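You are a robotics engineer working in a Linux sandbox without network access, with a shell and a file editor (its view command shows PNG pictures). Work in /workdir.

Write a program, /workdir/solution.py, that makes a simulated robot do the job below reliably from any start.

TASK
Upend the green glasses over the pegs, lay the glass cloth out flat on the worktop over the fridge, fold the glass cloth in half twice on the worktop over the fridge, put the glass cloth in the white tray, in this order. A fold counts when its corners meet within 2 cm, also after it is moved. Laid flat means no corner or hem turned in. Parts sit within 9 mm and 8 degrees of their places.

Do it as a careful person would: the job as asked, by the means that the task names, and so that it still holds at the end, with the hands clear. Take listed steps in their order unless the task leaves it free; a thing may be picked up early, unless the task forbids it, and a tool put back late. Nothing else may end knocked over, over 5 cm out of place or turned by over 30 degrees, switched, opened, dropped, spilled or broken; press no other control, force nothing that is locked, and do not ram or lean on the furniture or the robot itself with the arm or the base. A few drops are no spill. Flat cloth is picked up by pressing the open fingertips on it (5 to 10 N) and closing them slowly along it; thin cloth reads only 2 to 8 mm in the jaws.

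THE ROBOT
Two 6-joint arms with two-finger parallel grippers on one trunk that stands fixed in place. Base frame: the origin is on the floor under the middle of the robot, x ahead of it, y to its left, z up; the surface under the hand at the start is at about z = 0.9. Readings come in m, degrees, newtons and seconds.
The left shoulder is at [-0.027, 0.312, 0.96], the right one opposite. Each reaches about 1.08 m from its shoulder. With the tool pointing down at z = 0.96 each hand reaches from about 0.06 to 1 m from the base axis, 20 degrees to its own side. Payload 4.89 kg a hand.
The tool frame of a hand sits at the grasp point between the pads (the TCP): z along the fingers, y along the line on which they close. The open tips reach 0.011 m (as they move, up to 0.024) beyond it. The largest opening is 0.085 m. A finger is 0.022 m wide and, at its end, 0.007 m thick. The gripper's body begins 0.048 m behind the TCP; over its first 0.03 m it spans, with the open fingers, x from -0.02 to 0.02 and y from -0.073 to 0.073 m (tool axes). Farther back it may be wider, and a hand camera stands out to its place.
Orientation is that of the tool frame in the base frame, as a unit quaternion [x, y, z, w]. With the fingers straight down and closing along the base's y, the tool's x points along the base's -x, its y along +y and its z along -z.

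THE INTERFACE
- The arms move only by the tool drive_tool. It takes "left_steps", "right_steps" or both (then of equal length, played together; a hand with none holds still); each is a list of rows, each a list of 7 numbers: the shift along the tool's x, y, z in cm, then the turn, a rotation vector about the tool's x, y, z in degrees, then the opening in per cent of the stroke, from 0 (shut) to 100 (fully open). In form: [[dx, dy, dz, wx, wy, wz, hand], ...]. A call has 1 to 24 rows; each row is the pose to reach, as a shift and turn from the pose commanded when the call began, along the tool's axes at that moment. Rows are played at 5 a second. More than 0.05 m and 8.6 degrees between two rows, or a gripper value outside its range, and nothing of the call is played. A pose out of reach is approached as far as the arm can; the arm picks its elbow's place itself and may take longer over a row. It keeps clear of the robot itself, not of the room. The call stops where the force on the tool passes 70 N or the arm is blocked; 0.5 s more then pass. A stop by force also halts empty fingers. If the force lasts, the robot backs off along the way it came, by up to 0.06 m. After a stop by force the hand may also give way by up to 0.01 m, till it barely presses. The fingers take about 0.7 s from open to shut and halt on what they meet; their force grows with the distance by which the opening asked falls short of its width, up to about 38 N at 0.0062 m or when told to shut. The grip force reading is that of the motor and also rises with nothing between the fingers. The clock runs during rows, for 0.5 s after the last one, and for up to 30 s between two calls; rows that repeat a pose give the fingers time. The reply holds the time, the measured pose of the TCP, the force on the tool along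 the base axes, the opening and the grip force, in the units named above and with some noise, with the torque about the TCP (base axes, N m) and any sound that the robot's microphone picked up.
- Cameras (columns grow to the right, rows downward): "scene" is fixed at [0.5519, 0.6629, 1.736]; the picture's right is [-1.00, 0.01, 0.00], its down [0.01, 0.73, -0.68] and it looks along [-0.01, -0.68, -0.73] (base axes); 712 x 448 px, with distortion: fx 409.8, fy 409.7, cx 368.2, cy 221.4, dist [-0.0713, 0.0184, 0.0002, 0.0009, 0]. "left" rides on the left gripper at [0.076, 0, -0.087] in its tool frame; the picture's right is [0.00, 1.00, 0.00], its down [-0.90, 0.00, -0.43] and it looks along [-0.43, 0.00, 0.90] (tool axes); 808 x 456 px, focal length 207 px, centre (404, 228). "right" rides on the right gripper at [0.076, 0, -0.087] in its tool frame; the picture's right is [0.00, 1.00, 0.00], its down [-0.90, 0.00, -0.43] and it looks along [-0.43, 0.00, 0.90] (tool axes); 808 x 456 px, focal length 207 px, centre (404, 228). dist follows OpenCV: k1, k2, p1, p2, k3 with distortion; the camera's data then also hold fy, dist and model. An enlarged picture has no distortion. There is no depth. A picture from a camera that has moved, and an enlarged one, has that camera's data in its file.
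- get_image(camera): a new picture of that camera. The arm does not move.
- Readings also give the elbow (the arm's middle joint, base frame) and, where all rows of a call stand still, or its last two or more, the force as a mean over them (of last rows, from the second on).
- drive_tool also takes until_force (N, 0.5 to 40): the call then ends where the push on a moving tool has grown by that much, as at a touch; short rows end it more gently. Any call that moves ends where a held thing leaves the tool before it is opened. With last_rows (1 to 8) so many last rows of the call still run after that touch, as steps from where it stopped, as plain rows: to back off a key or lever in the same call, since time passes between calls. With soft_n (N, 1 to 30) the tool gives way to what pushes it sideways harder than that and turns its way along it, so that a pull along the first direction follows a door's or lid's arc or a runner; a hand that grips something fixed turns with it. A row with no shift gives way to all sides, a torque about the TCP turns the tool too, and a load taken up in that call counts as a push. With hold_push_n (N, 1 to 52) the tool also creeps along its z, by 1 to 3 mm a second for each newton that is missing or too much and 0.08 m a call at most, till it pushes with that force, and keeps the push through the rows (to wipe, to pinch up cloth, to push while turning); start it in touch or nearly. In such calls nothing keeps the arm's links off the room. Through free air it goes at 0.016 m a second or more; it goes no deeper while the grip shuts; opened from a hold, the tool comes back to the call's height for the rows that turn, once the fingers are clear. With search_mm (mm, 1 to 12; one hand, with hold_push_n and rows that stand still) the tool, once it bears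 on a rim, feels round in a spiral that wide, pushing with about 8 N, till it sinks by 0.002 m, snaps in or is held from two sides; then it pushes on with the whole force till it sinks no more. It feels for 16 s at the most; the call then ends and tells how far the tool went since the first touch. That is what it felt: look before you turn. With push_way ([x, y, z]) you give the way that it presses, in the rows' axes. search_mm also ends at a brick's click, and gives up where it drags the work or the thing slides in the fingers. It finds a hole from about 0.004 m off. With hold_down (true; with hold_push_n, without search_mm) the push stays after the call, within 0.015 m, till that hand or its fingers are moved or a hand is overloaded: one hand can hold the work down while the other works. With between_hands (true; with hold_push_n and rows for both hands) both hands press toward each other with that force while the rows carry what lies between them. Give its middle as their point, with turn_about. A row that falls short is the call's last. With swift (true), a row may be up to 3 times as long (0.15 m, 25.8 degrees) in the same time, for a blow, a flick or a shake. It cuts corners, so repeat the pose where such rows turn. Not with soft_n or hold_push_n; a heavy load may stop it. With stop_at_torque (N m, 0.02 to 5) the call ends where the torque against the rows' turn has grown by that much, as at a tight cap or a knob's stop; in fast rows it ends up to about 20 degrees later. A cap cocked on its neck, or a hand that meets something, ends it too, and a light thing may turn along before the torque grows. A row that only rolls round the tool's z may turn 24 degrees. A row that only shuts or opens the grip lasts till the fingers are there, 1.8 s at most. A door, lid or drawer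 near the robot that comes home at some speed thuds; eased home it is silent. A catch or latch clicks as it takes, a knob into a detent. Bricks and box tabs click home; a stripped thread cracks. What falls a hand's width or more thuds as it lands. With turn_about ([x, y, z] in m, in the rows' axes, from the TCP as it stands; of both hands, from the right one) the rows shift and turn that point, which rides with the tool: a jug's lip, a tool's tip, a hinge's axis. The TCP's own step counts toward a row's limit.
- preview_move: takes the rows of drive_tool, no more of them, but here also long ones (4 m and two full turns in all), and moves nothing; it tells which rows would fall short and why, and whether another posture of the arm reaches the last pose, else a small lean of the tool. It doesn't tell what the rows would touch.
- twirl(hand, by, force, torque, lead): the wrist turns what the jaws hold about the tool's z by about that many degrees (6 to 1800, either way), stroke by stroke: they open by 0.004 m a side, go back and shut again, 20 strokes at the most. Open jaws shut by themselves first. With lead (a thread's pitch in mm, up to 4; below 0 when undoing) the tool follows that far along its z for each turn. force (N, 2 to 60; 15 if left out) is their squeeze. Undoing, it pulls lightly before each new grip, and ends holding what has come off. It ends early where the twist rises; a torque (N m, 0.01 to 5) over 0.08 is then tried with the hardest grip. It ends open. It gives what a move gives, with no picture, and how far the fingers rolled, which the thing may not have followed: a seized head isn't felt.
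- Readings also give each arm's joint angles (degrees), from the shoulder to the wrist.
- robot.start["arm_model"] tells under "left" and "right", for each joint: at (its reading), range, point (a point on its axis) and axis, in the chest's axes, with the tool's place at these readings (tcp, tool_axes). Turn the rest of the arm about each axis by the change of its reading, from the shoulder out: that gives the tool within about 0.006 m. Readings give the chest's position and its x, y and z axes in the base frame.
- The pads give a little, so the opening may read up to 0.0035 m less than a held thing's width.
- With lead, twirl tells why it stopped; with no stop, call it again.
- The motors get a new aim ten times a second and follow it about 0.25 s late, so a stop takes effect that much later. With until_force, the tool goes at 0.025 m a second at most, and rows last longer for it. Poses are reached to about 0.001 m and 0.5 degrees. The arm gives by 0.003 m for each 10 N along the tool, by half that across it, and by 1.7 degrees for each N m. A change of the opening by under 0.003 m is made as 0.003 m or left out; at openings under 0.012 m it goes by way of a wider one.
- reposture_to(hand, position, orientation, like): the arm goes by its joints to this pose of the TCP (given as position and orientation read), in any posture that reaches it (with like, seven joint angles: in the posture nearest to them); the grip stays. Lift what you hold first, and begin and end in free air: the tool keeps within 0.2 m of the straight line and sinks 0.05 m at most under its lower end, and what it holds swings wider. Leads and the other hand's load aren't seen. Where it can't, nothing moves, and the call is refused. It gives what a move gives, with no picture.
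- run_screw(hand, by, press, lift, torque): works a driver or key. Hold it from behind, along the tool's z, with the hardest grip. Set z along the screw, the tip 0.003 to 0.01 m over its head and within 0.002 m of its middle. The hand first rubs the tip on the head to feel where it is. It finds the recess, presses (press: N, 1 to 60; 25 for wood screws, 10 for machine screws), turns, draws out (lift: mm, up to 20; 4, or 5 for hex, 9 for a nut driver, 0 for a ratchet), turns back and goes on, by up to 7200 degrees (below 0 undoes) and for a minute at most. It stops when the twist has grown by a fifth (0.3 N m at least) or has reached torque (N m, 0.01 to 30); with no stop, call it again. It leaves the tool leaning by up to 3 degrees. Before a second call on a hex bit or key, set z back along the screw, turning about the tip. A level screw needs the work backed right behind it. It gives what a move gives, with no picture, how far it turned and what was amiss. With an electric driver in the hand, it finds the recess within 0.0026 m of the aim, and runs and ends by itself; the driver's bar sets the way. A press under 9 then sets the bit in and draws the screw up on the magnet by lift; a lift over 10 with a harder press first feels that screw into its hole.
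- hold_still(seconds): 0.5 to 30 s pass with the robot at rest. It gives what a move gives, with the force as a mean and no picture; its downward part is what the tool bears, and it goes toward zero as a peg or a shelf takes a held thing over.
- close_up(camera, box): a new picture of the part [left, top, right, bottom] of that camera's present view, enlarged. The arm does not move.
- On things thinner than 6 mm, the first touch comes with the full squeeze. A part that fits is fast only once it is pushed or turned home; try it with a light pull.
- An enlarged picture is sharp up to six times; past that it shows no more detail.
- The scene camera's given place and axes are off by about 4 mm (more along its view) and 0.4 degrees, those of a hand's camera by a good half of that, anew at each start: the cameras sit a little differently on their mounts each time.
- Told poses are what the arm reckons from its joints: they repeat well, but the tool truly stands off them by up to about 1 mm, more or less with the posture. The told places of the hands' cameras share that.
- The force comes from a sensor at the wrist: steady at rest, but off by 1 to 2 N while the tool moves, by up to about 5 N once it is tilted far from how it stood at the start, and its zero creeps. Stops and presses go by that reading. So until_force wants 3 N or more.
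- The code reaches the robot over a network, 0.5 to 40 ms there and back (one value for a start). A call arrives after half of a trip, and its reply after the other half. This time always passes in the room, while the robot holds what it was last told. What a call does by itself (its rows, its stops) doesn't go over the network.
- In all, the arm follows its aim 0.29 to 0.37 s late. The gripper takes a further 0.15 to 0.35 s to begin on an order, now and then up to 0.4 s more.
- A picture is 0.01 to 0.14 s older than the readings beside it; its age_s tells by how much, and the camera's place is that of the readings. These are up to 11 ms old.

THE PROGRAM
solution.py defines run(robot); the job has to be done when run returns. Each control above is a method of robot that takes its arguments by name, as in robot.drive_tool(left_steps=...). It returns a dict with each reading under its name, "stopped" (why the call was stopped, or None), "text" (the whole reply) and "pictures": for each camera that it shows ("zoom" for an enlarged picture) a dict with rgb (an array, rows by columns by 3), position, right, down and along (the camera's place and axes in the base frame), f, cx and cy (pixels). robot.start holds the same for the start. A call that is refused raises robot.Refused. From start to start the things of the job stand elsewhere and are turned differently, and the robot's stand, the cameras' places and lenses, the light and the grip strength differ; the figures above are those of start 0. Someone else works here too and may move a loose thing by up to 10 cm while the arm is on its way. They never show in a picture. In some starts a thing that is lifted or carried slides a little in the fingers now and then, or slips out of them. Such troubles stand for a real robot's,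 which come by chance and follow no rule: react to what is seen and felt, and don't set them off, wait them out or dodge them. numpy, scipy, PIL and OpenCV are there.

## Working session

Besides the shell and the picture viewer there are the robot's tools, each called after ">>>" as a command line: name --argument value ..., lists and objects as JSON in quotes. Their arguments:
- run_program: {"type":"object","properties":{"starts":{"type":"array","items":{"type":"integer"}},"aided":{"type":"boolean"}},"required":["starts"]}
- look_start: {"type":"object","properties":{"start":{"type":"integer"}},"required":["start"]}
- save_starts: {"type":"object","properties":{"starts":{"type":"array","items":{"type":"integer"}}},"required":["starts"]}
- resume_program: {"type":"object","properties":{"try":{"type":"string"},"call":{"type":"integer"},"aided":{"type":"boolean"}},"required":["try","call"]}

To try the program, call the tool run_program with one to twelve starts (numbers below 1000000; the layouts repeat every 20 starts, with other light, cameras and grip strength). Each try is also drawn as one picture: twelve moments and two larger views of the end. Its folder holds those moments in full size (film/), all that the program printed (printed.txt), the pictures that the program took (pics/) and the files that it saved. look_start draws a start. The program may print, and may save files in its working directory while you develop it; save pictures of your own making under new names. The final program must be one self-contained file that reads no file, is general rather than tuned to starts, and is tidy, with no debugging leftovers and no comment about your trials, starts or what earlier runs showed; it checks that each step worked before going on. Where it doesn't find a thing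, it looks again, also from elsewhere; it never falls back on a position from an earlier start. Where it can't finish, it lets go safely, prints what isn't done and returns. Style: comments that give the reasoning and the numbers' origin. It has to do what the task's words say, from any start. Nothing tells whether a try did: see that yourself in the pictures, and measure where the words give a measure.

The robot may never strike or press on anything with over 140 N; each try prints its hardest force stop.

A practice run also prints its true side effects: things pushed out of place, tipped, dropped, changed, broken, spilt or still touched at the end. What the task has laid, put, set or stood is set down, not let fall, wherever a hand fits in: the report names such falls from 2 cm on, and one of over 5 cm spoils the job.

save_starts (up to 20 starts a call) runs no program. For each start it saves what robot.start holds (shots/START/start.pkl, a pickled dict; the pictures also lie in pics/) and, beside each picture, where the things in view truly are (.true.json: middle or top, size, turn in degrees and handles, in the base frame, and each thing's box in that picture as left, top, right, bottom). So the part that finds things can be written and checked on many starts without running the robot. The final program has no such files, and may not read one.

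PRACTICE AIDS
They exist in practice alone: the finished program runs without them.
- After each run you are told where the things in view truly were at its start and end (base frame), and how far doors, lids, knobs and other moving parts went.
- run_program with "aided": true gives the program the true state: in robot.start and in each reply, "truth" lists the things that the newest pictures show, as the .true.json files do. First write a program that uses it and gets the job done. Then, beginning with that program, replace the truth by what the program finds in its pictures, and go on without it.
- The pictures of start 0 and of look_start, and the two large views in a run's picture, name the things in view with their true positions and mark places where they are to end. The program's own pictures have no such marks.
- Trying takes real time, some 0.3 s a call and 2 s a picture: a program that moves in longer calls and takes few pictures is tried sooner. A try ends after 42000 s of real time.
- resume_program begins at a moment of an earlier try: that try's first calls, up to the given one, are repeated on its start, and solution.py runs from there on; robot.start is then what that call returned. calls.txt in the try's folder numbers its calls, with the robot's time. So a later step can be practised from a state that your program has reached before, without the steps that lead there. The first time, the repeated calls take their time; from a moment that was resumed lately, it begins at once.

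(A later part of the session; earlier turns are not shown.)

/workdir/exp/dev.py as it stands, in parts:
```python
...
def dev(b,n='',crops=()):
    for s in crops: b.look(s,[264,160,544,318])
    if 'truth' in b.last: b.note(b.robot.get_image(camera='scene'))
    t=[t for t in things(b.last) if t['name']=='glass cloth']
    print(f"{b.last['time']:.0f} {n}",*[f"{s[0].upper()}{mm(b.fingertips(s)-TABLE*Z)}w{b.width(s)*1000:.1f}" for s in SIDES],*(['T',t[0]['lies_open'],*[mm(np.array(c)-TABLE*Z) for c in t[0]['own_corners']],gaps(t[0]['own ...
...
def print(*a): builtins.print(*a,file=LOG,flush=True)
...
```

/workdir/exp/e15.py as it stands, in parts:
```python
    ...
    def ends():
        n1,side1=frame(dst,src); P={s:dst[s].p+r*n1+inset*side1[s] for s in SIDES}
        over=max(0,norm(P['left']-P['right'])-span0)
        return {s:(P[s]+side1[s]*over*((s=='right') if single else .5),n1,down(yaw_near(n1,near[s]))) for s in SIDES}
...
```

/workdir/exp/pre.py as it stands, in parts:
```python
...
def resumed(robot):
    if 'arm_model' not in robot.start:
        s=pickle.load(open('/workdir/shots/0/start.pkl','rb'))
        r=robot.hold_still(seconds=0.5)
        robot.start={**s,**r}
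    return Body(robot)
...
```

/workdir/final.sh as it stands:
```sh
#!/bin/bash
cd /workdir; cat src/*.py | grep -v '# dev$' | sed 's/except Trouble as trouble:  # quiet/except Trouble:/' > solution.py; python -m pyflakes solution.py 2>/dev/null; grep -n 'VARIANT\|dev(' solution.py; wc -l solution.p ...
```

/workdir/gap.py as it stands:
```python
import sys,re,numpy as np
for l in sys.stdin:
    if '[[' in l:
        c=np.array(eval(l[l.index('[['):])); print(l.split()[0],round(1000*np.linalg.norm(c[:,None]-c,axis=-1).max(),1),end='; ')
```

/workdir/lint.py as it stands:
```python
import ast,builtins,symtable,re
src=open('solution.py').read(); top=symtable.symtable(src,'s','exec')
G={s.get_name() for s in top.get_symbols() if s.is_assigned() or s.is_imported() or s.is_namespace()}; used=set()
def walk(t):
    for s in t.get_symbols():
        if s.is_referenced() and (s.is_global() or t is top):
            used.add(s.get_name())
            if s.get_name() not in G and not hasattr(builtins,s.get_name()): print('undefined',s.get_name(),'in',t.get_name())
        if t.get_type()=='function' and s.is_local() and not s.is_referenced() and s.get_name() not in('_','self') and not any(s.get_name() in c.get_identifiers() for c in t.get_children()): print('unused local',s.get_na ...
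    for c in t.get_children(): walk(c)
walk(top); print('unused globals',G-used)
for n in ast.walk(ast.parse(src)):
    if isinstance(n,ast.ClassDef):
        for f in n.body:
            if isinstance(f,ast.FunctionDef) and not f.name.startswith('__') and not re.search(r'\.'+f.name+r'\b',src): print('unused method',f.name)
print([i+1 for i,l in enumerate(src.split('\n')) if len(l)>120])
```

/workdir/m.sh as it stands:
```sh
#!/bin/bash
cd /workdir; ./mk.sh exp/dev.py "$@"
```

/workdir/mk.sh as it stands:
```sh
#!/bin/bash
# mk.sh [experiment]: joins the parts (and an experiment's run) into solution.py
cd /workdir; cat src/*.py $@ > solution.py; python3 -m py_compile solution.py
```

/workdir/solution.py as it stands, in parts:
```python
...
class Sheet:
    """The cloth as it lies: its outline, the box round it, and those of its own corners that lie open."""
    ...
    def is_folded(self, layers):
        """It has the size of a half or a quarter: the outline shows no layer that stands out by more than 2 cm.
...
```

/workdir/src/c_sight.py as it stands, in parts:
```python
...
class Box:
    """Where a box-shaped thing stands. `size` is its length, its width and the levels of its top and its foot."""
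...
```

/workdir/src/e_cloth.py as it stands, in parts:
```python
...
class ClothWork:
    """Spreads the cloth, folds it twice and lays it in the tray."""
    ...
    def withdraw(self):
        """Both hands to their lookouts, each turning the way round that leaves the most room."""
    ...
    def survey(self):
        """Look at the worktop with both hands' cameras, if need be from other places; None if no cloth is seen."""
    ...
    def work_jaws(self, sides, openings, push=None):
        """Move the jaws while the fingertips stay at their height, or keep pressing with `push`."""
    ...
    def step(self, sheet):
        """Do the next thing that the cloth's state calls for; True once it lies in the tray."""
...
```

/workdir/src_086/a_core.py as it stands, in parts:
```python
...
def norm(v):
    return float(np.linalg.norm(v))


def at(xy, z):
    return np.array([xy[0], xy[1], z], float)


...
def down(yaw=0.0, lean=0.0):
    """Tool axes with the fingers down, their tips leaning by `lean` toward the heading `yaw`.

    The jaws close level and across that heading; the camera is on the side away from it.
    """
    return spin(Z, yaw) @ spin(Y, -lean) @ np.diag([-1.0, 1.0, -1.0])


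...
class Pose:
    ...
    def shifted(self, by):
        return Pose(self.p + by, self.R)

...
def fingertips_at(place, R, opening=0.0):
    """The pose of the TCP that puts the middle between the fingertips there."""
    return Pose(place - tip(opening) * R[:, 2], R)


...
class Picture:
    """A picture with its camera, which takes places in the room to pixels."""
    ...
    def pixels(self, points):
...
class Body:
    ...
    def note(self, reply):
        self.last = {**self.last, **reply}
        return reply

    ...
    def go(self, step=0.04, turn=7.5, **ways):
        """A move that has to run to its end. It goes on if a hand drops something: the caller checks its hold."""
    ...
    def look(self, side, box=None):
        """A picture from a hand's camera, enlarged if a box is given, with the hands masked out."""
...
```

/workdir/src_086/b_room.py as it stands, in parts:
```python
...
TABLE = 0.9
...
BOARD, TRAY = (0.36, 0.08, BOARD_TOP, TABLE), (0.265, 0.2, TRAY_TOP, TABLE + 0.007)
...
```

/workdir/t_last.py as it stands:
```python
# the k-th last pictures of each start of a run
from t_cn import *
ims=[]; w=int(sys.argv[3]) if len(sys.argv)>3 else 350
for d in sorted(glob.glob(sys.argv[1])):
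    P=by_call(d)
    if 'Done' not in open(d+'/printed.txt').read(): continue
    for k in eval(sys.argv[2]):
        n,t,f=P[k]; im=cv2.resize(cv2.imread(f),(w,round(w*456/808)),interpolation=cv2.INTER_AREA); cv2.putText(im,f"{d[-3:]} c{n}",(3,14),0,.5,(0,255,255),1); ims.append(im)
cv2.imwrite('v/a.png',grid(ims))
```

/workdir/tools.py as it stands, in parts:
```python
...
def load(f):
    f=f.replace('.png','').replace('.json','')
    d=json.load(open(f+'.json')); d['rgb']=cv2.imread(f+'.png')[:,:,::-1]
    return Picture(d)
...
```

```bash
cd /workdir && cat > exp/e55.py <<'E'

def run(robot):
    b=resumed(robot); ims=[]
    W=ClothWork(b,Box(TRAY,.484,-.483,3),[]); W.layers=2; W.short_end=-1
    W.step(W.survey()); S=W.survey(); c=S.ends[2]
    def shot():
        p=Picture(b.note(b.robot.get_image(camera='scene'))['pictures']['scene']); u,v=p.pixels(at(c.p,TABLE))
        ims.append(cv2.resize(b.look('scene',[u-60,v-37,u+60,v+37]).rgb[:,:,::-1],(700,400)))
        p=b.look('right'); u,v=p.pixels(at(c.p,TABLE))
        ims.append(cv2.resize(b.look('right',[u-68,v-38,u+68,v+38]).rgb[:,:,::-1],(700,400)))
    shot()
    for push,inside in ((9,.012),(20,.012),(20,.025)):
        b.opening['right']=0.0
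        b.go(right=[fingertips_at(at(c.p+inside*c.inward,TABLE+up),down(c.heading+180)) for up in (.07,.012)])
        W.work_jaws(['right'],[0]*10,push); dev(b,'pressed')
        b.go(right=b.aim['right'].shifted(.07*Z)); dev(b,'patted')
    W.withdraw(); shot()
    cv2.imwrite('film_a.png',np.vstack([np.hstack(ims[k:k+2]) for k in range(0,len(ims),2)]))
    builtins.print(*[l[:190] for l in open('log.txt') if not l.startswith('   S')][-9:])
E
./m.sh exp/e55.py
```

```text
(no output)
```

>>> resume_program --try "086_start188" --call 325 --aided true

```text
start 188: the program ran to its end; ended at 778 s after 65 calls; force stops 0; side effects: none; picture: runs/089_start188/film.png
truly, at the start (base frame, m): peg board middle [0.878, -0.253, 0.947], turned -71.0 degrees; green juice glass middle [0.691, -0.169, 0.97], turned -112.0 degrees; green juice glass middle [0.734, -0.26, 0.97], turned -104.0 degrees; green juice glass middle [0.724, -0.355, 0.97], turned -76.0 degrees; green juice glass middle [0.701, -0.437, 0.97], turned -95.0 degrees; green juice glass middle [0.667, -0.529, 0.97], turned -84.0 degrees; glass cloth middle [0.473, -0.271, 0.916], its own corners [[0.364, -0.347, 0.901], [0.594, -0.361, 0.903], [0.588, -0.199, 0.901], [0.357, -0.215, 0.901]], 28% lying open; worktop over the fridge top [0.57, 0.06, 0.9], turned -90.0 degrees; cloth tray top [0.484, -0.485, 0.904], turned 3.0 degrees; white tray middle [0.484, -0.485, 0.915], turned 3.0 degrees
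truly, at the end (base frame, m): peg board middle [0.878, -0.253, 0.947], turned -71.0 degrees; green juice glass middle [0.857, -0.19, 0.986], turned -149.0 degrees; green juice glass middle [0.837, -0.124, 0.986], turned -126.0 degrees; green juice glass middle [0.926, -0.39, 0.986], turned -65.0 degrees; green juice glass middle [0.901, -0.323, 0.986], turned 157.0 degrees; green juice glass middle [0.879, -0.256, 0.986], turned 135.0 degrees; glass cloth middle [0.465, 0.065, 0.905], its own corners [[0.576, -0.009, 0.911], [0.563, -0.006, 0.901], [0.57, -0.01, 0.902], [0.573, -0.007, 0.907]], 26% lying open; worktop over the fridge top [0.57, 0.06, 0.9], turned -90.0 degrees; cloth tray top [0.484, -0.485, 0.904], turned 3.0 degrees; small wine glass middle [0.62, 0.495, 0.976], turned -90.0 degrees; teaspoon middle [0.65, 0.415, 0.907], turned -4.0 degrees; white tray middle [0.484, -0.485, 0.915], turned 3.0 degrees; kitchen scale tare button middle [0.864, 0.205, 0.919], slid to -0.0 (shut 0.0, open 0.002)
truly, parts that move: kitchen scale tare button slides from 0 (shut) to 2 (open) mm: -0 at the start, -0 to -0 on the way, -0 at the end; kettle switch turns from 0 (shut) to 14 (open) degrees: 0 at the start, 0 to 0 on the way, 0 at the end
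746 down L(544,119,27)w2.4 R(540,9,14)w2.4 T 0.25 (559,-13,34) (564,-5,1) (570,-10,1) (557,-8,31) G 6 8 all 35
 751 released L(548,157,123)w24.3 R(544,-29,111)w24.3 T 0.26 (576,-8,12) (563,-6,1) (570,-10,2) (572,-7,8) G 6 8 all 17
 756 survey L(571,210,336)w0.0 R(559,-230,325)w0.0 T 0.26 (576,-8,12) (563,-6,1) (570,-10,2) (572,-7,8) G 6 8 all 17
 762 pressed L(570,210,336)w0.0 R(571,-4,4)w0.0 T 0.26 (575,-9,2) (563,-6,0) (570,-10,1) (572,-8,1) G 3 8 all 13
 763 patted L(570,210,336)w0.0 R(571,-4,70)w0.0 T 0.26 (576,-9,11) (563,-6,1) (570,-10,2) (572,-8,7) G 6 8 all 17
 768 pressed L(570,210,336)w0.0 R(571,-3,4)w0.0 T 0.26 (576,-10,2) (563,-6,0) (570,-10,1) (572,-8,1) G 5 8 all 14
 769 patted L(570,210,336)w0.0 R(571,-3,65)w0.0 T 0.26 (576,-9,11) (563,-6,1) (570,-10,2) (573,-8,7) G 5 8 all 17
 773 pressed L(570,210,336)w0.0 R(562,6,4)w0.0 T 0.26 (576,-9,3) (563,-5,0) (570,-10,1) (573,-7,2) G 4 9 all 14
 774 patted L(570,209,336)w0.0 R(561,5,66)w0.0 T 0.26 (576,-9,11) (563,-6,1) (570,-10,2) (573,-7,7) G 5 8 all 17
```

```bash
cd /workdir && ./final.sh && python lint.py | grep -v 'unused local'; awk 'length>120' solution.py; grep -n "dev\b\|say(" solution.py; wc solution.py; cp solution.py final_090.py; cp -r src src_090; diff final_086.py final_090.py
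cat > t_z8.py <<'E'
from t_cn import *
import builtins
R=pickle.load(open('v/z3.pkl','rb')); bad=0;n=0
for d,c,(a,b) in R:
    S=Sheet.__new__(Sheet); S.sides=b['sides']; S.area=b['share']*.1408; S.box=cv2.minAreaRect(b['outline'])[1]
    for L in (2,4):
        n+=b[f'f{L}']
        if S.is_folded(L)!=b[f'f{L}'] and c>222: builtins.print(d,c,L,b[f'f{L}'],np.round(S.box,3))
builtins.print(n)
E
python t_z8.py
```

```text
2050 solution.py
unused globals {'run'}
[]
  2050  13666 109468 solution.py
492c492,495
<     return np.where(yellow > 0.55 * wood, 0, pale)
---
>     pale = np.where((yellow > 0.55 * wood) | picture.hidden, 0, pale).astype(np.float32)
>     # Under a warm lamp, shade makes wood and cloth alike up to 0.4 paler; so the cloth nearby sets the scale.
>     nearby = cv2.dilate(cv2.GaussianBlur(pale, (0, 0), 3), window[::2, ::2])
>     return pale / np.clip(nearby, 1, 1.4)
806c809
<         middle, _, angle = cv2.minAreaRect(outline.astype(np.float32))
---
>         middle, self.box, angle = cv2.minAreaRect(outline.astype(np.float32))
871c874,877
<         """It has the size of a half or a quarter: the outline shows no layer that stands out by more than 2 cm."""
---
>         """It has the size of a half or a quarter: the outline shows no layer that stands out by more than 2 cm.
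> 
>         A crease stands up as a roll. Seen at a slant, that adds some 8 mm to the box and shifts the ends by up to 2 cm.
>         """
873,874c879,880
<         off = np.sort(self.sides) - np.repeat(size, 2) + 0.005
<         return np.abs(off).max() < 0.022 and 0.9 < self.area / size.prod() < 1.08
---
>         return (np.abs(np.sort(self.box) - size - 0.008).max() < 0.02 and 0.9 < self.area / size.prod() < 1.08
>                 and np.abs(np.sort(self.sides) - np.repeat(size, 2) + 0.005).max() < 0.03)
1911c1917,1923
<         short = RUN_ON[layers]
---
>         short, (loose, roll) = RUN_ON[layers], SIDES[::self.short_end]
>         if layers == 2:
>             # A slanted strip's crease turns, and pays out cloth toward the loose corners: by about a fifth of the
>             # hands' way toward the roll's side, and of the lead that the hand on that side has.
>             goal = over(1, 0, 0)
>             sideways, lead = (body.aim[loose].p - goal[loose].p)[1] * self.short_end, (goal[roll].p - goal[loose].p)[0]
>             short += np.clip(0.003 + 0.2 * sideways + 0.16 * lead, -0.004, 0.008)
1914c1926
<         low, roll = over(1, 0, -45, short, 0.009 + 0.003 * layers), SIDES[self.short_end > 0]
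---
>         low = over(1, 0, -45, short, 0.009 + 0.003 * layers)
1940a1953,1954
>         # The tray's floor is barely wider than the packet; loose corners that ride up its wall come apart.
>         aside = 0.003 + 0.005 * self.short_end
1944c1958
<             place = self.tray.middle + (ahead + (bite - free) / 2 + 0.013, 0.008) @ self.tray.axes
---
>             place = self.tray.middle + (ahead + (bite - free) / 2 + 0.013, aside) @ self.tray.axes
215
```

>>> run_program --starts '[196,197,198,199,200,201,202,203,204,205,206,207]'

```text
start 196: the program ran to its end; ended at 636 s after 313 calls; force stops 0; side effects: none; picture: runs/090_start196/film.png
truly, at the start (base frame, m): peg board middle [0.807, -0.374, 0.947], turned -86.0 degrees; green juice glass middle [0.65, -0.182, 0.97], turned -96.0 degrees; green juice glass middle [0.665, -0.255, 0.97], turned -93.0 degrees; green juice glass middle [0.69, -0.347, 0.97], turned -69.0 degrees; green juice glass middle [0.679, -0.446, 0.97], turned -98.0 degrees; green juice glass middle [0.675, -0.534, 0.97], turned -64.0 degrees; glass cloth middle [0.473, -0.271, 0.916], its own corners [[0.364, -0.347, 0.901], [0.594, -0.36, 0.903], [0.588, -0.198, 0.901], [0.357, -0.215, 0.901]], 28% lying open; worktop over the fridge top [0.57, 0.06, 0.9], turned -90.0 degrees; cloth tray top [0.448, -0.495, 0.904], turned 0.0 degrees; white tray middle [0.448, -0.495, 0.915], turned 0.0 degrees
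truly, at the end (base frame, m): peg board middle [0.807, -0.374, 0.947], turned -86.0 degrees; green juice glass middle [0.807, -0.377, 0.986], turned -164.0 degrees; green juice glass middle [0.816, -0.515, 0.986], turned 144.0 degrees; green juice glass middle [0.801, -0.236, 0.986], turned 169.0 degrees; green juice glass middle [0.812, -0.443, 0.986], turned 149.0 degrees; green juice glass middle [0.805, -0.305, 0.986], turned 175.0 degrees; glass cloth middle [0.442, -0.493, 0.909], its own corners [[0.33, -0.559, 0.906], [0.336, -0.556, 0.908], [0.335, -0.557, 0.91], [0.333, -0.559, 0.905]], 26% lying open; worktop over the fridge top [0.57, 0.06, 0.9], turned -90.0 degrees; cloth tray top [0.448, -0.495, 0.904], turned 0.0 degrees; white tray middle [0.448, -0.495, 0.915], turned 0.0 degrees; small wine glass middle [0.62, 0.495, 0.976], turned -90.0 degrees
truly, parts that move: kitchen scale tare button slides from 0 (shut) to 2 (open) mm: -0 at the start, -0 to -0 on the way, -0 at the end; fridge wall switch turns from 0 (shut) to 14 (open) degrees: -0 at the start, -0 to -0 on the way, -0 at the end; kettle switch turns from 0 (shut) to 14 (open) degrees: 0 at the start, 0 to 0 on the way, 0 at the end
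Done: the glasses are on the pegs and the folded cloth is in the tray.

start 197: the program ran to its end; ended at 644 s after 331 calls; force stops 0; side effects: none; picture: runs/090_start197/film.png
truly, at the start (base frame, m): peg board middle [0.845, -0.304, 0.947], turned -81.0 degrees; green juice glass middle [0.649, -0.127, 0.97], turned -116.0 degrees; green juice glass middle [0.636, -0.262, 0.97], turned -78.0 degrees; green juice glass middle [0.729, -0.312, 0.97], turned -82.0 degrees; green juice glass middle [0.661, -0.444, 0.97], turned -97.0 degrees; green juice glass middle [0.716, -0.528, 0.97], turned -78.0 degrees; glass cloth middle [0.473, -0.271, 0.916], its own corners [[0.364, -0.347, 0.901], [0.594, -0.361, 0.903], [0.588, -0.199, 0.901], [0.357, -0.215, 0.901]], 28% lying open; worktop over the fridge top [0.57, 0.06, 0.9], turned -90.0 degrees; cloth tray top [0.464, -0.495, 0.904], turned -1.0 degrees; white tray middle [0.464, -0.495, 0.915], turned -1.0 degrees
truly, at the end (base frame, m): peg board middle [0.845, -0.304, 0.947], turned -81.0 degrees; green juice glass middle [0.83, -0.237, 0.986], turned 12.0 degrees; green juice glass middle [0.82, -0.169, 0.986], turned -104.0 degrees; green juice glass middle [0.863, -0.445, 0.986], turned -148.0 degrees; green juice glass middle [0.853, -0.378, 0.986], turned 163.0 degrees; green juice glass middle [0.842, -0.307, 0.986], turned 124.0 degrees; glass cloth middle [0.463, -0.494, 0.909], its own corners [[0.347, -0.546, 0.906], [0.352, -0.545, 0.908], [0.349, -0.548, 0.91], [0.35, -0.546, 0.905]], 26% lying open; worktop over the fridge top [0.57, 0.06, 0.9], turned -90.0 degrees; cloth tray top [0.464, -0.495, 0.904], turned -1.0 degrees; white tray middle [0.464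, -0.495, 0.915], turned -1.0 degrees; small wine glass middle [0.62, 0.495, 0.976], turned -90.0 degrees
truly, parts that move: kitchen scale tare button slides from 0 (shut) to 2 (open) mm: -0 at the start, -0 to -0 on the way, -0 at the end; fridge wall switch turns from 0 (shut) to 14 (open) degrees: -0 at the start, -0 to -0 on the way, -0 at the end; kettle switch turns from 0 (shut) to 14 (open) degrees: 0 at the start, 0 to 0 on the way, 0 at the end
Going on with the glasses, though the right hand holds no glass.
Done: the glasses are on the pegs and the folded cloth is in the tray.

start 198: the program ran to its end; ended at 652 s after 327 calls; force stops 0; side effects: none; picture: runs/090_start198/film.png
truly, at the start (base frame, m): peg board middle [0.769, -0.328, 0.947], turned -91.0 degrees; green juice glass middle [0.58, -0.124, 0.97], turned -59.0 degrees; green juice glass middle [0.683, -0.271, 0.97], turned -103.0 degrees; green juice glass middle [0.687, -0.349, 0.97], turned -93.0 degrees; green juice glass middle [0.677, -0.435, 0.97], turned -100.0 degrees; green juice glass middle [0.681, -0.549, 0.97], turned -73.0 degrees; glass cloth middle [0.473, -0.271, 0.916], its own corners [[0.364, -0.347, 0.901], [0.594, -0.36, 0.903], [0.588, -0.198, 0.901], [0.357, -0.215, 0.901]], 28% lying open; worktop over the fridge top [0.57, 0.06, 0.9], turned -90.0 degrees; cloth tray top [0.482, -0.489, 0.904], turned 2.0 degrees; white tray middle [0.482, -0.489, 0.915], turned 2.0 degrees
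truly, at the end (base frame, m): 
truly, parts that move: kitchen scale tare button slides from 0 (shut) to 2 (open) mm: -0 at the start, -0 to -0 on the way, -0 at the end; fridge wall switch turns from 0 (shut) to 14 (open) degrees: -0 at the start, -0 to -0 on the way, -0 at the end
Done: the glasses are on the pegs and the folded cloth is in the tray.

start 199: the program ran to its end; ended at 628 s after 320 calls; force stops 0; side effects: none; picture: runs/090_start199/film.png
truly, at the start (base frame, m): peg board middle [0.812, -0.369, 0.947], turned -81.0 degrees; green juice glass middle [0.631, -0.154, 0.97], turned -68.0 degrees; green juice glass middle [0.691, -0.26, 0.97], turned -73.0 degrees; green juice glass middle [0.653, -0.35, 0.97], turned -76.0 degrees; green juice glass middle [0.646, -0.445, 0.97], turned -86.0 degrees; green juice glass middle [0.664, -0.527, 0.97], turned -93.0 degrees; glass cloth middle [0.473, -0.271, 0.916], its own corners [[0.364, -0.347, 0.901], [0.594, -0.36, 0.903], [0.588, -0.198, 0.901], [0.357, -0.215, 0.901]], 28% lying open; worktop over the fridge top [0.57, 0.06, 0.9], turned -90.0 degrees; cloth tray top [0.461, -0.49, 0.904], turned -3.0 degrees; white tray middle [0.461, -0.49, 0.915], turned -3.0 degrees
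truly, at the end (base frame, m): peg board middle [0.812, -0.369, 0.947], turned -81.0 degrees; green juice glass middle [0.814, -0.375, 0.986], turned -112.0 degrees; green juice glass middle [0.794, -0.235, 0.986], turned -106.0 degrees; green juice glass middle [0.824, -0.444, 0.986], turned -165.0 degrees; green juice glass middle [0.833, -0.513, 0.986], turned 146.0 degrees; green juice glass middle [0.804, -0.305, 0.986], turned 115.0 degrees; glass cloth middle [0.465, -0.499, 0.909], its own corners [[0.345, -0.551, 0.905], [0.353, -0.549, 0.908], [0.351, -0.545, 0.911], [0.356, -0.557, 0.905]], 26% lying open; worktop over the fridge top [0.57, 0.06, 0.9], turned -90.0 degrees; cloth tray top [0.461, -0.49, 0.904], turned -3.0 degrees; white tray middle [0.461, -0.49, 0.915], turned -3.0 degrees; small wine glass middle [0.62, 0.495, 0.976], turned -90.0 degrees
truly, parts that move: kitchen scale tare button slides from 0 (shut) to 2 (open) mm: -0 at the start, -0 to -0 on the way, -0 at the end; fridge wall switch turns from 0 (shut) to 14 (open) degrees: -0 at the start, -0 to -0 on the way, -0 at the end; kettle switch turns from 0 (shut) to 14 (open) degrees: 0 at the start, 0 to 0 on the way, 0 at the end
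Done: the glasses are on the pegs and the folded cloth is in the tray.

start 200: the program ran to its end; ended at 646 s after 323 calls; force stops 0; side effects: none; picture: runs/090_start200/film.png
truly, at the start (base frame, m): peg board middle [0.861, -0.253, 0.947], turned -72.0 degrees; green juice glass middle [0.638, -0.128, 0.97], turned -93.0 degrees; green juice glass middle [0.672, -0.285, 0.97], turned -112.0 degrees; green juice glass middle [0.689, -0.369, 0.97], turned -83.0 degrees; green juice glass middle [0.68, -0.441, 0.97], turned -90.0 degrees; green juice glass middle [0.675, -0.522, 0.97], turned -99.0 degrees; glass cloth middle [0.473, -0.271, 0.916], its own corners [[0.364, -0.347, 0.901], [0.594, -0.36, 0.903], [0.588, -0.198, 0.901], [0.357, -0.215, 0.901]], 28% lying open; worktop over the fridge top [0.57, 0.06, 0.9], turned -90.0 degrees; cloth tray top [0.455, -0.482, 0.904], turned -1.0 degrees; white tray middle [0.455, -0.482, 0.915], turned -1.0 degrees
truly, at the end (base frame, m): peg board middle [0.861, -0.253, 0.947], turned -72.0 degrees; green juice glass middle [0.9, -0.39, 0.986], turned -86.0 degrees; green juice glass middle [0.813, -0.12, 0.986], turned -131.0 degrees; green juice glass middle [0.88, -0.323, 0.986], turned -87.0 degrees; green juice glass middle [0.858, -0.254, 0.986], turned 150.0 degrees; green juice glass middle [0.834, -0.186, 0.986], turned 151.0 degrees; glass cloth middle [0.448, -0.482, 0.909], its own corners [[0.33, -0.533, 0.906], [0.336, -0.53, 0.908], [0.334, -0.531, 0.911], [0.334, -0.531, 0.905]], 26% lying open; worktop over the fridge top [0.57, 0.06, 0.9], turned -90.0 degrees; cloth tray top [0.455, -0.482, 0.904], turned -1.0 degrees; white tray middle [0.455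, -0.482, 0.915], turned -1.0 degrees; small wine glass middle [0.62, 0.495, 0.976], turned -90.0 degrees
truly, parts that move: kitchen scale tare button slides from 0 (shut) to 2 (open) mm: -0 at the start, -0 to -0 on the way, -0 at the end; fridge wall switch turns from 0 (shut) to 14 (open) degrees: -0 at the start, -0 to -0 on the way, -0 at the end; kettle switch turns from 0 (shut) to 14 (open) degrees: 0 at the start, 0 to 0 on the way, 0 at the end
Done: the glasses are on the pegs and the folded cloth is in the tray.

start 201: the program ran to its end; ended at 794 s after 387 calls; force stops 0; side effects: none; picture: runs/090_start201/film.png
truly, at the start (base frame, m): peg board middle [0.844, -0.355, 0.947], turned -86.0 degrees; green juice glass middle [0.727, -0.176, 0.97], turned -108.0 degrees; green juice glass middle [0.656, -0.282, 0.97], turned -66.0 degrees; green juice glass middle [0.716, -0.363, 0.97], turned -56.0 degrees; green juice glass middle [0.658, -0.448, 0.97], turned -85.0 degrees; green juice glass middle [0.699, -0.54, 0.97], turned -74.0 degrees; glass cloth middle [0.473, -0.271, 0.916], its own corners [[0.364, -0.347, 0.901], [0.594, -0.361, 0.903], [0.588, -0.199, 0.901], [0.357, -0.215, 0.901]], 28% lying open; worktop over the fridge top [0.57, 0.06, 0.9], turned -90.0 degrees; cloth tray top [0.477, -0.482, 0.904], turned 2.0 degrees; white tray middle [0.477, -0.482, 0.915], turned 2.0 degrees
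truly, at the end (base frame, m): peg board middle [0.844, -0.355, 0.947], turned -86.0 degrees; green juice glass middle [0.843, -0.356, 0.986], turned -142.0 degrees; green juice glass middle [0.833, -0.217, 0.986], turned 177.0 degrees; green juice glass middle [0.854, -0.497, 0.986], turned 178.0 degrees; green juice glass middle [0.847, -0.427, 0.986], turned 155.0 degrees; green juice glass middle [0.837, -0.287, 0.986], turned 100.0 degrees; glass cloth middle [0.474, -0.482, 0.909], its own corners [[0.361, -0.538, 0.912], [0.373, -0.549, 0.905], [0.362, -0.547, 0.906], [0.363, -0.543, 0.908]], 25% lying open; worktop over the fridge top [0.57, 0.06, 0.9], turned -90.0 degrees; cloth tray top [0.477, -0.482, 0.904], turned 2.0 degrees; white tray middle [0.477, -0.482, 0.915], turned 2.0 degrees
truly, parts that move: kitchen scale tare button slides from 0 (shut) to 2 (open) mm: -0 at the start, -0 to -0 on the way, -0 at the end; fridge wall switch turns from 0 (shut) to 14 (open) degrees: -0 at the start, -0 to -0 on the way, -0 at the end; kettle switch turns from 0 (shut) to 14 (open) degrees: 0 at the start, 0 to 0 on the way, 0 at the end
Going on with the cloth, though a corner is doubled over in the jaws.
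Done: the glasses are on the pegs and the folded cloth is in the tray.

start 202: the program ran to its end; ended at 655 s after 320 calls; force stops 0; side effects: none; picture: runs/090_start202/film.png
truly, at the start (base frame, m): peg board middle [0.879, -0.278, 0.947], turned -88.0 degrees; green juice glass middle [0.625, -0.199, 0.97], turned -111.0 degrees; green juice glass middle [0.644, -0.282, 0.97], turned -70.0 degrees; green juice glass middle [0.738, -0.367, 0.97], turned -104.0 degrees; green juice glass middle [0.681, -0.446, 0.97], turned -92.0 degrees; green juice glass middle [0.687, -0.52, 0.97], turned -72.0 degrees; glass cloth middle [0.473, -0.271, 0.916], its own corners [[0.364, -0.347, 0.901], [0.594, -0.361, 0.903], [0.588, -0.199, 0.901], [0.357, -0.215, 0.901]], 28% lying open; worktop over the fridge top [0.57, 0.06, 0.9], turned -90.0 degrees; cloth tray top [0.485, -0.486, 0.904], turned 4.0 degrees; white tray middle [0.485, -0.486, 0.915], turned 4.0 degrees
truly, at the end (base frame, m): peg board middle [0.879, -0.278, 0.947], turned -88.0 degrees; green juice glass middle [0.88, -0.351, 0.986], turned 171.0 degrees; green juice glass middle [0.879, -0.279, 0.986], turned -179.0 degrees; green juice glass middle [0.883, -0.421, 0.986], turned -86.0 degrees; green juice glass middle [0.877, -0.141, 0.986], turned -148.0 degrees; green juice glass middle [0.878, -0.207, 0.986], turned -97.0 degrees; glass cloth middle [0.479, -0.488, 0.909], its own corners [[0.365, -0.551, 0.906], [0.373, -0.546, 0.908], [0.37, -0.547, 0.91], [0.367, -0.55, 0.905]], 26% lying open; worktop over the fridge top [0.57, 0.06, 0.9], turned -90.0 degrees; cloth tray top [0.485, -0.486, 0.904], turned 4.0 degrees; white tray middle [0.485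, -0.486, 0.915], turned 4.0 degrees; small wine glass middle [0.62, 0.495, 0.976], turned -90.0 degrees
truly, parts that move: kitchen scale tare button slides from 0 (shut) to 2 (open) mm: -0 at the start, -0 to -0 on the way, -0 at the end; fridge wall switch turns from 0 (shut) to 14 (open) degrees: -0 at the start, -0 to -0 on the way, -0 at the end; kettle switch turns from 0 (shut) to 14 (open) degrees: 0 at the start, 0 to 0 on the way, 0 at the end
Done: the glasses are on the pegs and the folded cloth is in the tray.

start 203: the program ran to its end; ended at 645 s after 319 calls; force stops 0; side effects: none; picture: runs/090_start203/film.png
truly, at the start (base frame, m): peg board middle [0.872, -0.247, 0.947], turned -78.0 degrees; green juice glass middle [0.712, -0.091, 0.97], turned -89.0 degrees; green juice glass middle [0.641, -0.271, 0.97], turned -94.0 degrees; green juice glass middle [0.694, -0.336, 0.97], turned -87.0 degrees; green juice glass middle [0.719, -0.447, 0.97], turned -81.0 degrees; green juice glass middle [0.706, -0.533, 0.97], turned -79.0 degrees; glass cloth middle [0.473, -0.271, 0.916], its own corners [[0.364, -0.347, 0.901], [0.594, -0.361, 0.903], [0.588, -0.199, 0.901], [0.357, -0.215, 0.901]], 28% lying open; worktop over the fridge top [0.57, 0.06, 0.9], turned -90.0 degrees; cloth tray top [0.494, -0.49, 0.904], turned -1.0 degrees; white tray middle [0.494, -0.49, 0.915], turned -1.0 degrees
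truly, at the end (base frame, m): peg board middle [0.872, -0.247, 0.947], turned -78.0 degrees; green juice glass middle [0.843, -0.114, 0.986], turned -145.0 degrees; green juice glass middle [0.9, -0.388, 0.986], turned -112.0 degrees; green juice glass middle [0.856, -0.183, 0.986], turned -154.0 degrees; green juice glass middle [0.884, -0.321, 0.986], turned 130.0 degrees; green juice glass middle [0.871, -0.25, 0.986], turned 119.0 degrees; glass cloth middle [0.491, -0.49, 0.91], its own corners [[0.375, -0.544, 0.905], [0.38, -0.546, 0.908], [0.379, -0.544, 0.91], [0.38, -0.547, 0.905]], 26% lying open; worktop over the fridge top [0.57, 0.06, 0.9], turned -90.0 degrees; cloth tray top [0.494, -0.49, 0.904], turned -1.0 degrees; white tray middle [0.494, -0.49, 0.915], turned -1.0 degrees; small wine glass middle [0.62, 0.495, 0.976], turned -90.0 degrees
truly, parts that move: kitchen scale tare button slides from 0 (shut) to 2 (open) mm: -0 at the start, -0 to -0 on the way, -0 at the end; fridge wall switch turns from 0 (shut) to 14 (open) degrees: -0 at the start, -0 to -0 on the way, -0 at the end; kettle switch turns from 0 (shut) to 14 (open) degrees: 0 at the start, 0 to 0 on the way, 0 at the end
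Done: the glasses are on the pegs and the folded cloth is in the tray.

start 204: the program ran to its end; ended at 643 s after 319 calls; force stops 0; side effects: none; picture: runs/090_start204/film.png
truly, at the start (base frame, m): peg board middle [0.8, -0.303, 0.947], turned -80.0 degrees; green juice glass middle [0.633, -0.139, 0.97], turned -89.0 degrees; green juice glass middle [0.636, -0.252, 0.97], turned -70.0 degrees; green juice glass middle [0.643, -0.331, 0.97], turned -106.0 degrees; green juice glass middle [0.671, -0.433, 0.97], turned -98.0 degrees; green juice glass middle [0.706, -0.538, 0.97], turned -93.0 degrees; glass cloth middle [0.473, -0.271, 0.916], its own corners [[0.364, -0.347, 0.901], [0.594, -0.361, 0.903], [0.588, -0.199, 0.901], [0.357, -0.215, 0.901]], 28% lying open; worktop over the fridge top [0.57, 0.06, 0.9], turned -90.0 degrees; cloth tray top [0.488, -0.484, 0.904], turned 3.0 degrees; white tray middle [0.488, -0.484, 0.915], turned 3.0 degrees
truly, at the end (base frame, m): peg board middle [0.8, -0.303, 0.947], turned -80.0 degrees; green juice glass middle [0.803, -0.306, 0.986], turned -92.0 degrees; green juice glass middle [0.829, -0.444, 0.986], turned 140.0 degrees; green juice glass middle [0.791, -0.237, 0.986], turned -155.0 degrees; green juice glass middle [0.817, -0.374, 0.986], turned 168.0 degrees; green juice glass middle [0.78, -0.167, 0.986], turned -167.0 degrees; glass cloth middle [0.492, -0.488, 0.909], its own corners [[0.383, -0.555, 0.907], [0.383, -0.554, 0.908], [0.385, -0.555, 0.91], [0.388, -0.547, 0.905]], 26% lying open; worktop over the fridge top [0.57, 0.06, 0.9], turned -90.0 degrees; cloth tray top [0.488, -0.484, 0.904], turned 3.0 degrees; white tray middle [0.488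, -0.484, 0.915], turned 3.0 degrees; small wine glass middle [0.62, 0.495, 0.976], turned -90.0 degrees
truly, parts that move: kitchen scale tare button slides from 0 (shut) to 2 (open) mm: -0 at the start, -0 to -0 on the way, -0 at the end; fridge wall switch turns from 0 (shut) to 14 (open) degrees: -0 at the start, -0 to -0 on the way, -0 at the end; kettle switch turns from 0 (shut) to 14 (open) degrees: 0 at the start, 0 to 0 on the way, 0 at the end
Done: the glasses are on the pegs and the folded cloth is in the tray.

start 205: the program ran to its end; ended at 702 s after 367 calls; force stops 0; side effects: none; picture: runs/090_start205/film.png
truly, at the start (base frame, m): peg board middle [0.778, -0.285, 0.947], turned -85.0 degrees; green juice glass middle [0.666, -0.119, 0.97], turned -74.0 degrees; green juice glass middle [0.677, -0.292, 0.97], turned -89.0 degrees; green juice glass middle [0.66, -0.365, 0.97], turned -89.0 degrees; green juice glass middle [0.667, -0.444, 0.97], turned -97.0 degrees; green juice glass middle [0.699, -0.557, 0.97], turned -88.0 degrees; glass cloth middle [0.473, -0.271, 0.916], its own corners [[0.364, -0.347, 0.901], [0.594, -0.361, 0.903], [0.588, -0.199, 0.901], [0.357, -0.215, 0.901]], 28% lying open; worktop over the fridge top [0.57, 0.06, 0.9], turned -90.0 degrees; cloth tray top [0.481, -0.485, 0.904], turned 0.0 degrees; white tray middle [0.481, -0.485, 0.915], turned 0.0 degrees
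truly, at the end (base frame, m): peg board middle [0.778, -0.285, 0.947], turned -85.0 degrees; green juice glass middle [0.773, -0.218, 0.986], turned 174.0 degrees; green juice glass middle [0.781, -0.356, 0.986], turned -172.0 degrees; green juice glass middle [0.789, -0.429, 0.986], turned -51.0 degrees; green juice glass middle [0.778, -0.288, 0.986], turned -130.0 degrees; green juice glass middle [0.766, -0.147, 0.986], turned 174.0 degrees; glass cloth middle [0.48, -0.487, 0.909], its own corners [[0.361, -0.541, 0.905], [0.367, -0.537, 0.907], [0.368, -0.538, 0.909], [0.369, -0.547, 0.905]], 26% lying open; worktop over the fridge top [0.57, 0.06, 0.9], turned -90.0 degrees; cloth tray top [0.481, -0.485, 0.904], turned 0.0 degrees; white tray middle [0.481, -0.485, 0.915], turned 0.0 degrees; small wine glass middle [0.62, 0.495, 0.976], turned -90.0 degrees
truly, parts that move: kitchen scale tare button slides from 0 (shut) to 2 (open) mm: -0 at the start, -0 to -0 on the way, -0 at the end; fridge wall switch turns from 0 (shut) to 14 (open) degrees: -0 at the start, -0 to -0 on the way, -0 at the end; kettle switch turns from 0 (shut) to 14 (open) degrees: 0 at the start, 0 to 0 on the way, 0 at the end
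Going on with the glasses, though the right hand holds no glass.
Going on with the glasses, though the right hand holds no glass.
Done: the glasses are on the pegs and the folded cloth is in the tray.

start 206: the program ran to its end; ended at 667 s after 329 calls; force stops 0; side effects: none; picture: runs/090_start206/film.png
truly, at the start (base frame, m): peg board middle [0.842, -0.25, 0.947], turned -95.0 degrees; green juice glass middle [0.573, -0.118, 0.97], turned -103.0 degrees; green juice glass middle [0.634, -0.285, 0.97], turned -99.0 degrees; green juice glass middle [0.738, -0.34, 0.97], turned -130.0 degrees; green juice glass middle [0.707, -0.425, 0.97], turned -96.0 degrees; green juice glass middle [0.742, -0.53, 0.97], turned -116.0 degrees; glass cloth middle [0.473, -0.271, 0.916], its own corners [[0.364, -0.347, 0.901], [0.594, -0.36, 0.903], [0.588, -0.198, 0.901], [0.357, -0.215, 0.901]], 28% lying open; worktop over the fridge top [0.57, 0.06, 0.9], turned -90.0 degrees; cloth tray top [0.48, -0.478, 0.904], turned 2.0 degrees; white tray middle [0.48, -0.478, 0.915], turned 2.0 degrees
truly, at the end (base frame, m): peg board middle [0.842, -0.25, 0.947], turned -95.0 degrees; green juice glass middle [0.847, -0.182, 0.986], turned 3.0 degrees; green juice glass middle [0.854, -0.11, 0.986], turned -80.0 degrees; green juice glass middle [0.831, -0.389, 0.986], turned -16.0 degrees; green juice glass middle [0.841, -0.249, 0.986], turned -35.0 degrees; green juice glass middle [0.836, -0.319, 0.986], turned -54.0 degrees; glass cloth middle [0.483, -0.48, 0.909], its own corners [[0.369, -0.535, 0.905], [0.369, -0.536, 0.907], [0.369, -0.534, 0.909], [0.376, -0.537, 0.905]], 26% lying open; worktop over the fridge top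 [0.57, 0.06, 0.9], turned -90.0 degrees; cloth tray top [0.48, -0.478, 0.904], turned 2.0 degrees; white tray middle [0.48, -0.478, 0.915], turned 2.0 degrees; small wine glass middle [0.62, 0.495, 0.976], turned -90.0 degrees
truly, parts that move: kitchen scale tare button slides from 0 (shut) to 2 (open) mm: -0 at the start, -0 to -0 on the way, -0 at the end; fridge wall switch turns from 0 (shut) to 14 (open) degrees: -0 at the start, -0 to -0 on the way, -0 at the end; kettle switch turns from 0 (shut) to 14 (open) degrees: 0 at the start, 0 to 0 on the way, 0 at the end
Done: the glasses are on the pegs and the folded cloth is in the tray.

start 207: the program ran to its end; ended at 631 s after 328 calls; force stops 0; side effects: none; picture: runs/090_start207/film.png
truly, at the start (base frame, m): peg board middle [0.789, -0.341, 0.947], turned -89.0 degrees; green juice glass middle [0.657, -0.084, 0.97], turned -127.0 degrees; green juice glass middle [0.692, -0.269, 0.97], turned -107.0 degrees; green juice glass middle [0.696, -0.351, 0.97], turned -88.0 degrees; green juice glass middle [0.704, -0.444, 0.97], turned -85.0 degrees; green juice glass middle [0.676, -0.528, 0.97], turned -77.0 degrees; glass cloth middle [0.473, -0.271, 0.916], its own corners [[0.364, -0.347, 0.901], [0.594, -0.361, 0.903], [0.588, -0.199, 0.901], [0.357, -0.215, 0.901]], 28% lying open; worktop over the fridge top [0.57, 0.06, 0.9], turned -90.0 degrees; cloth tray top [0.496, -0.486, 0.904], turned 0.0 degrees; white tray middle [0.496, -0.486, 0.915], turned 0.0 degrees
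truly, at the end (base frame, m): peg board middle [0.789, -0.341, 0.947], turned -89.0 degrees; green juice glass middle [0.791, -0.341, 0.986], turned -53.0 degrees; green juice glass middle [0.788, -0.202, 0.986], turned -133.0 degrees; green juice glass middle [0.792, -0.411, 0.986], turned 177.0 degrees; green juice glass middle [0.79, -0.271, 0.986], turned 116.0 degrees; green juice glass middle [0.793, -0.482, 0.986], turned 137.0 degrees; glass cloth middle [0.493, -0.488, 0.909], its own corners [[0.374, -0.543, 0.905], [0.38, -0.543, 0.909], [0.387, -0.546, 0.912], [0.382, -0.544, 0.905]], 26% lying open; worktop over the fridge top [0.57, 0.06, 0.9], turned -90.0 degrees; cloth tray top [0.496, -0.486, 0.904], turned 0.0 degrees; white tray middle [0.496, -0.486, 0.915], turned 0.0 degrees
truly, parts that move: fridge wall switch turns from 0 (shut) to 14 (open) degrees: -0 at the start, -0 to -0 on the way, -0 at the end; kitchen scale tare button slides from 0 (shut) to 2 (open) mm: -0 at the start, -0 to -0 on the way, -0 at the end; kettle switch turns from 0 (shut) to 14 (open) degrees: 0 at the start, 0 to 0 on the way, 0 at the end
Done: the glasses are on the pegs and the folded cloth is in the tray.
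```

```bash
cd /workdir && python gap.py <<'E'
196 [[0.33, -0.559, 0.906], [0.336, -0.556, 0.908], [0.335, -0.557, 0.91], [0.333, -0.559, 0.905]]
197 [[0.347, -0.546, 0.906], [0.352, -0.545, 0.908], [0.349, -0.548, 0.91], [0.35, -0.546, 0.905]]
199 [[0.345, -0.551, 0.905], [0.353, -0.549, 0.908], [0.351, -0.545, 0.911], [0.356, -0.557, 0.905]]
200 [[0.33, -0.533, 0.906], [0.336, -0.53, 0.908], [0.334, -0.531, 0.911], [0.334, -0.531, 0.905]]
201 [[0.361, -0.538, 0.912], [0.373, -0.549, 0.905], [0.362, -0.547, 0.906], [0.363, -0.543, 0.908]]
202 [[0.365, -0.551, 0.906], [0.373, -0.546, 0.908], [0.37, -0.547, 0.91], [0.367, -0.55, 0.905]]
203 [[0.375, -0.544, 0.905], [0.38, -0.546, 0.908], [0.379, -0.544, 0.91], [0.38, -0.547, 0.905]]
204 [[0.383, -0.555, 0.907], [0.383, -0.554, 0.908], [0.385, -0.555, 0.91], [0.388, -0.547, 0.905]]
205 [[0.361, -0.541, 0.905], [0.367, -0.537, 0.907], [0.368, -0.538, 0.909], [0.369, -0.547, 0.905]]
206 [[0.369, -0.535, 0.905], [0.369, -0.536, 0.907], [0.369, -0.534, 0.909], [0.376, -0.537, 0.905]]
207 [[0.374, -0.543, 0.905], [0.38, -0.543, 0.909], [0.387, -0.546, 0.912], [0.382, -0.544, 0.905]]
E
python - <<'E'
import numpy as np
D={196:((.807,-.374,-86),[(.807,-.377),(.816,-.515),(.801,-.236),(.812,-.443),(.805,-.305)]),
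197:((.845,-.304,-81),[(.83,-.237),(.82,-.169),(.863,-.445),(.853,-.378),(.842,-.307)]),
199:((.812,-.369,-81),[(.814,-.375),(.794,-.235),(.824,-.444),(.833,-.513),(.804,-.305)]),
200:((.861,-.253,-72),[(.9,-.39),(.813,-.12),(.88,-.323),(.858,-.254),(.834,-.186)]),
201:((.844,-.355,-86),[(.843,-.356),(.833,-.217),(.854,-.497),(.847,-.427),(.837,-.287)]),
202:((.879,-.278,-88),[(.88,-.351),(.879,-.279),(.883,-.421),(.877,-.141),(.878,-.207)]),
203:((.872,-.247,-78),[(.843,-.114),(.9,-.388),(.856,-.183),(.884,-.321),(.871,-.25)]),
204:((.8,-.303,-80),[(.803,-.306),(.829,-.444),(.791,-.237),(.817,-.374),(.78,-.167)]),
205:((.778,-.285,-85),[(.773,-.218),(.781,-.356),(.789,-.429),(.778,-.288),(.766,-.147)]),
206:((.842,-.25,-95),[(.847,-.182),(.854,-.11),(.831,-.389),(.841,-.249),(.836,-.319)]),
207:((.789,-.341,-89),[(.791,-.341),(.788,-.202),(.792,-.411),(.79,-.271),(.793,-.482)])}
print()
for s,((x,y,a),G) in D.items():
    P=np.array([x,y])+np.arange(-2,3)[:,None]*.07*np.array([np.cos(np.radians(a)),np.sin(np.radians(a))])
    print(s,np.round(1000*np.linalg.norm(np.array(G)[:,None]-P,axis=-1).min(1),1))
E
python t_last.py 'runs/090_start198' "(-1,)" 1100
```

```text
196 7.0; 197 5.5; 199 14.3; 200 7.0; 201 17.7; 202 9.6; 203 6.4; 204 9.9; 205 10.4; 206 8.6; 207 15.1; 
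196 [3.  1.5 4.1 0.8 3. ]
197 [4.6 4.5 4.8 5.7 4.2]
199 [6.3 5.8 6.  5.8 5.9]
200 [5.7 4.7 4.3 3.2 5.4]
201 [1.4 2.1 2.4 2.9 2.8]
202 [3.4 1.  3.2 4.1 1.8]
203 [3.9 4.2 4.7 6.1 3.2]
204 [4.2 5.6 4.3 5.3 4.7]
205 [2.9 3.3 4.7 3.  1.5]
206 [2.1 0.6 1.3 1.4 0.7]
207 [2.  1.7 1.8 2.2 1.9]
```

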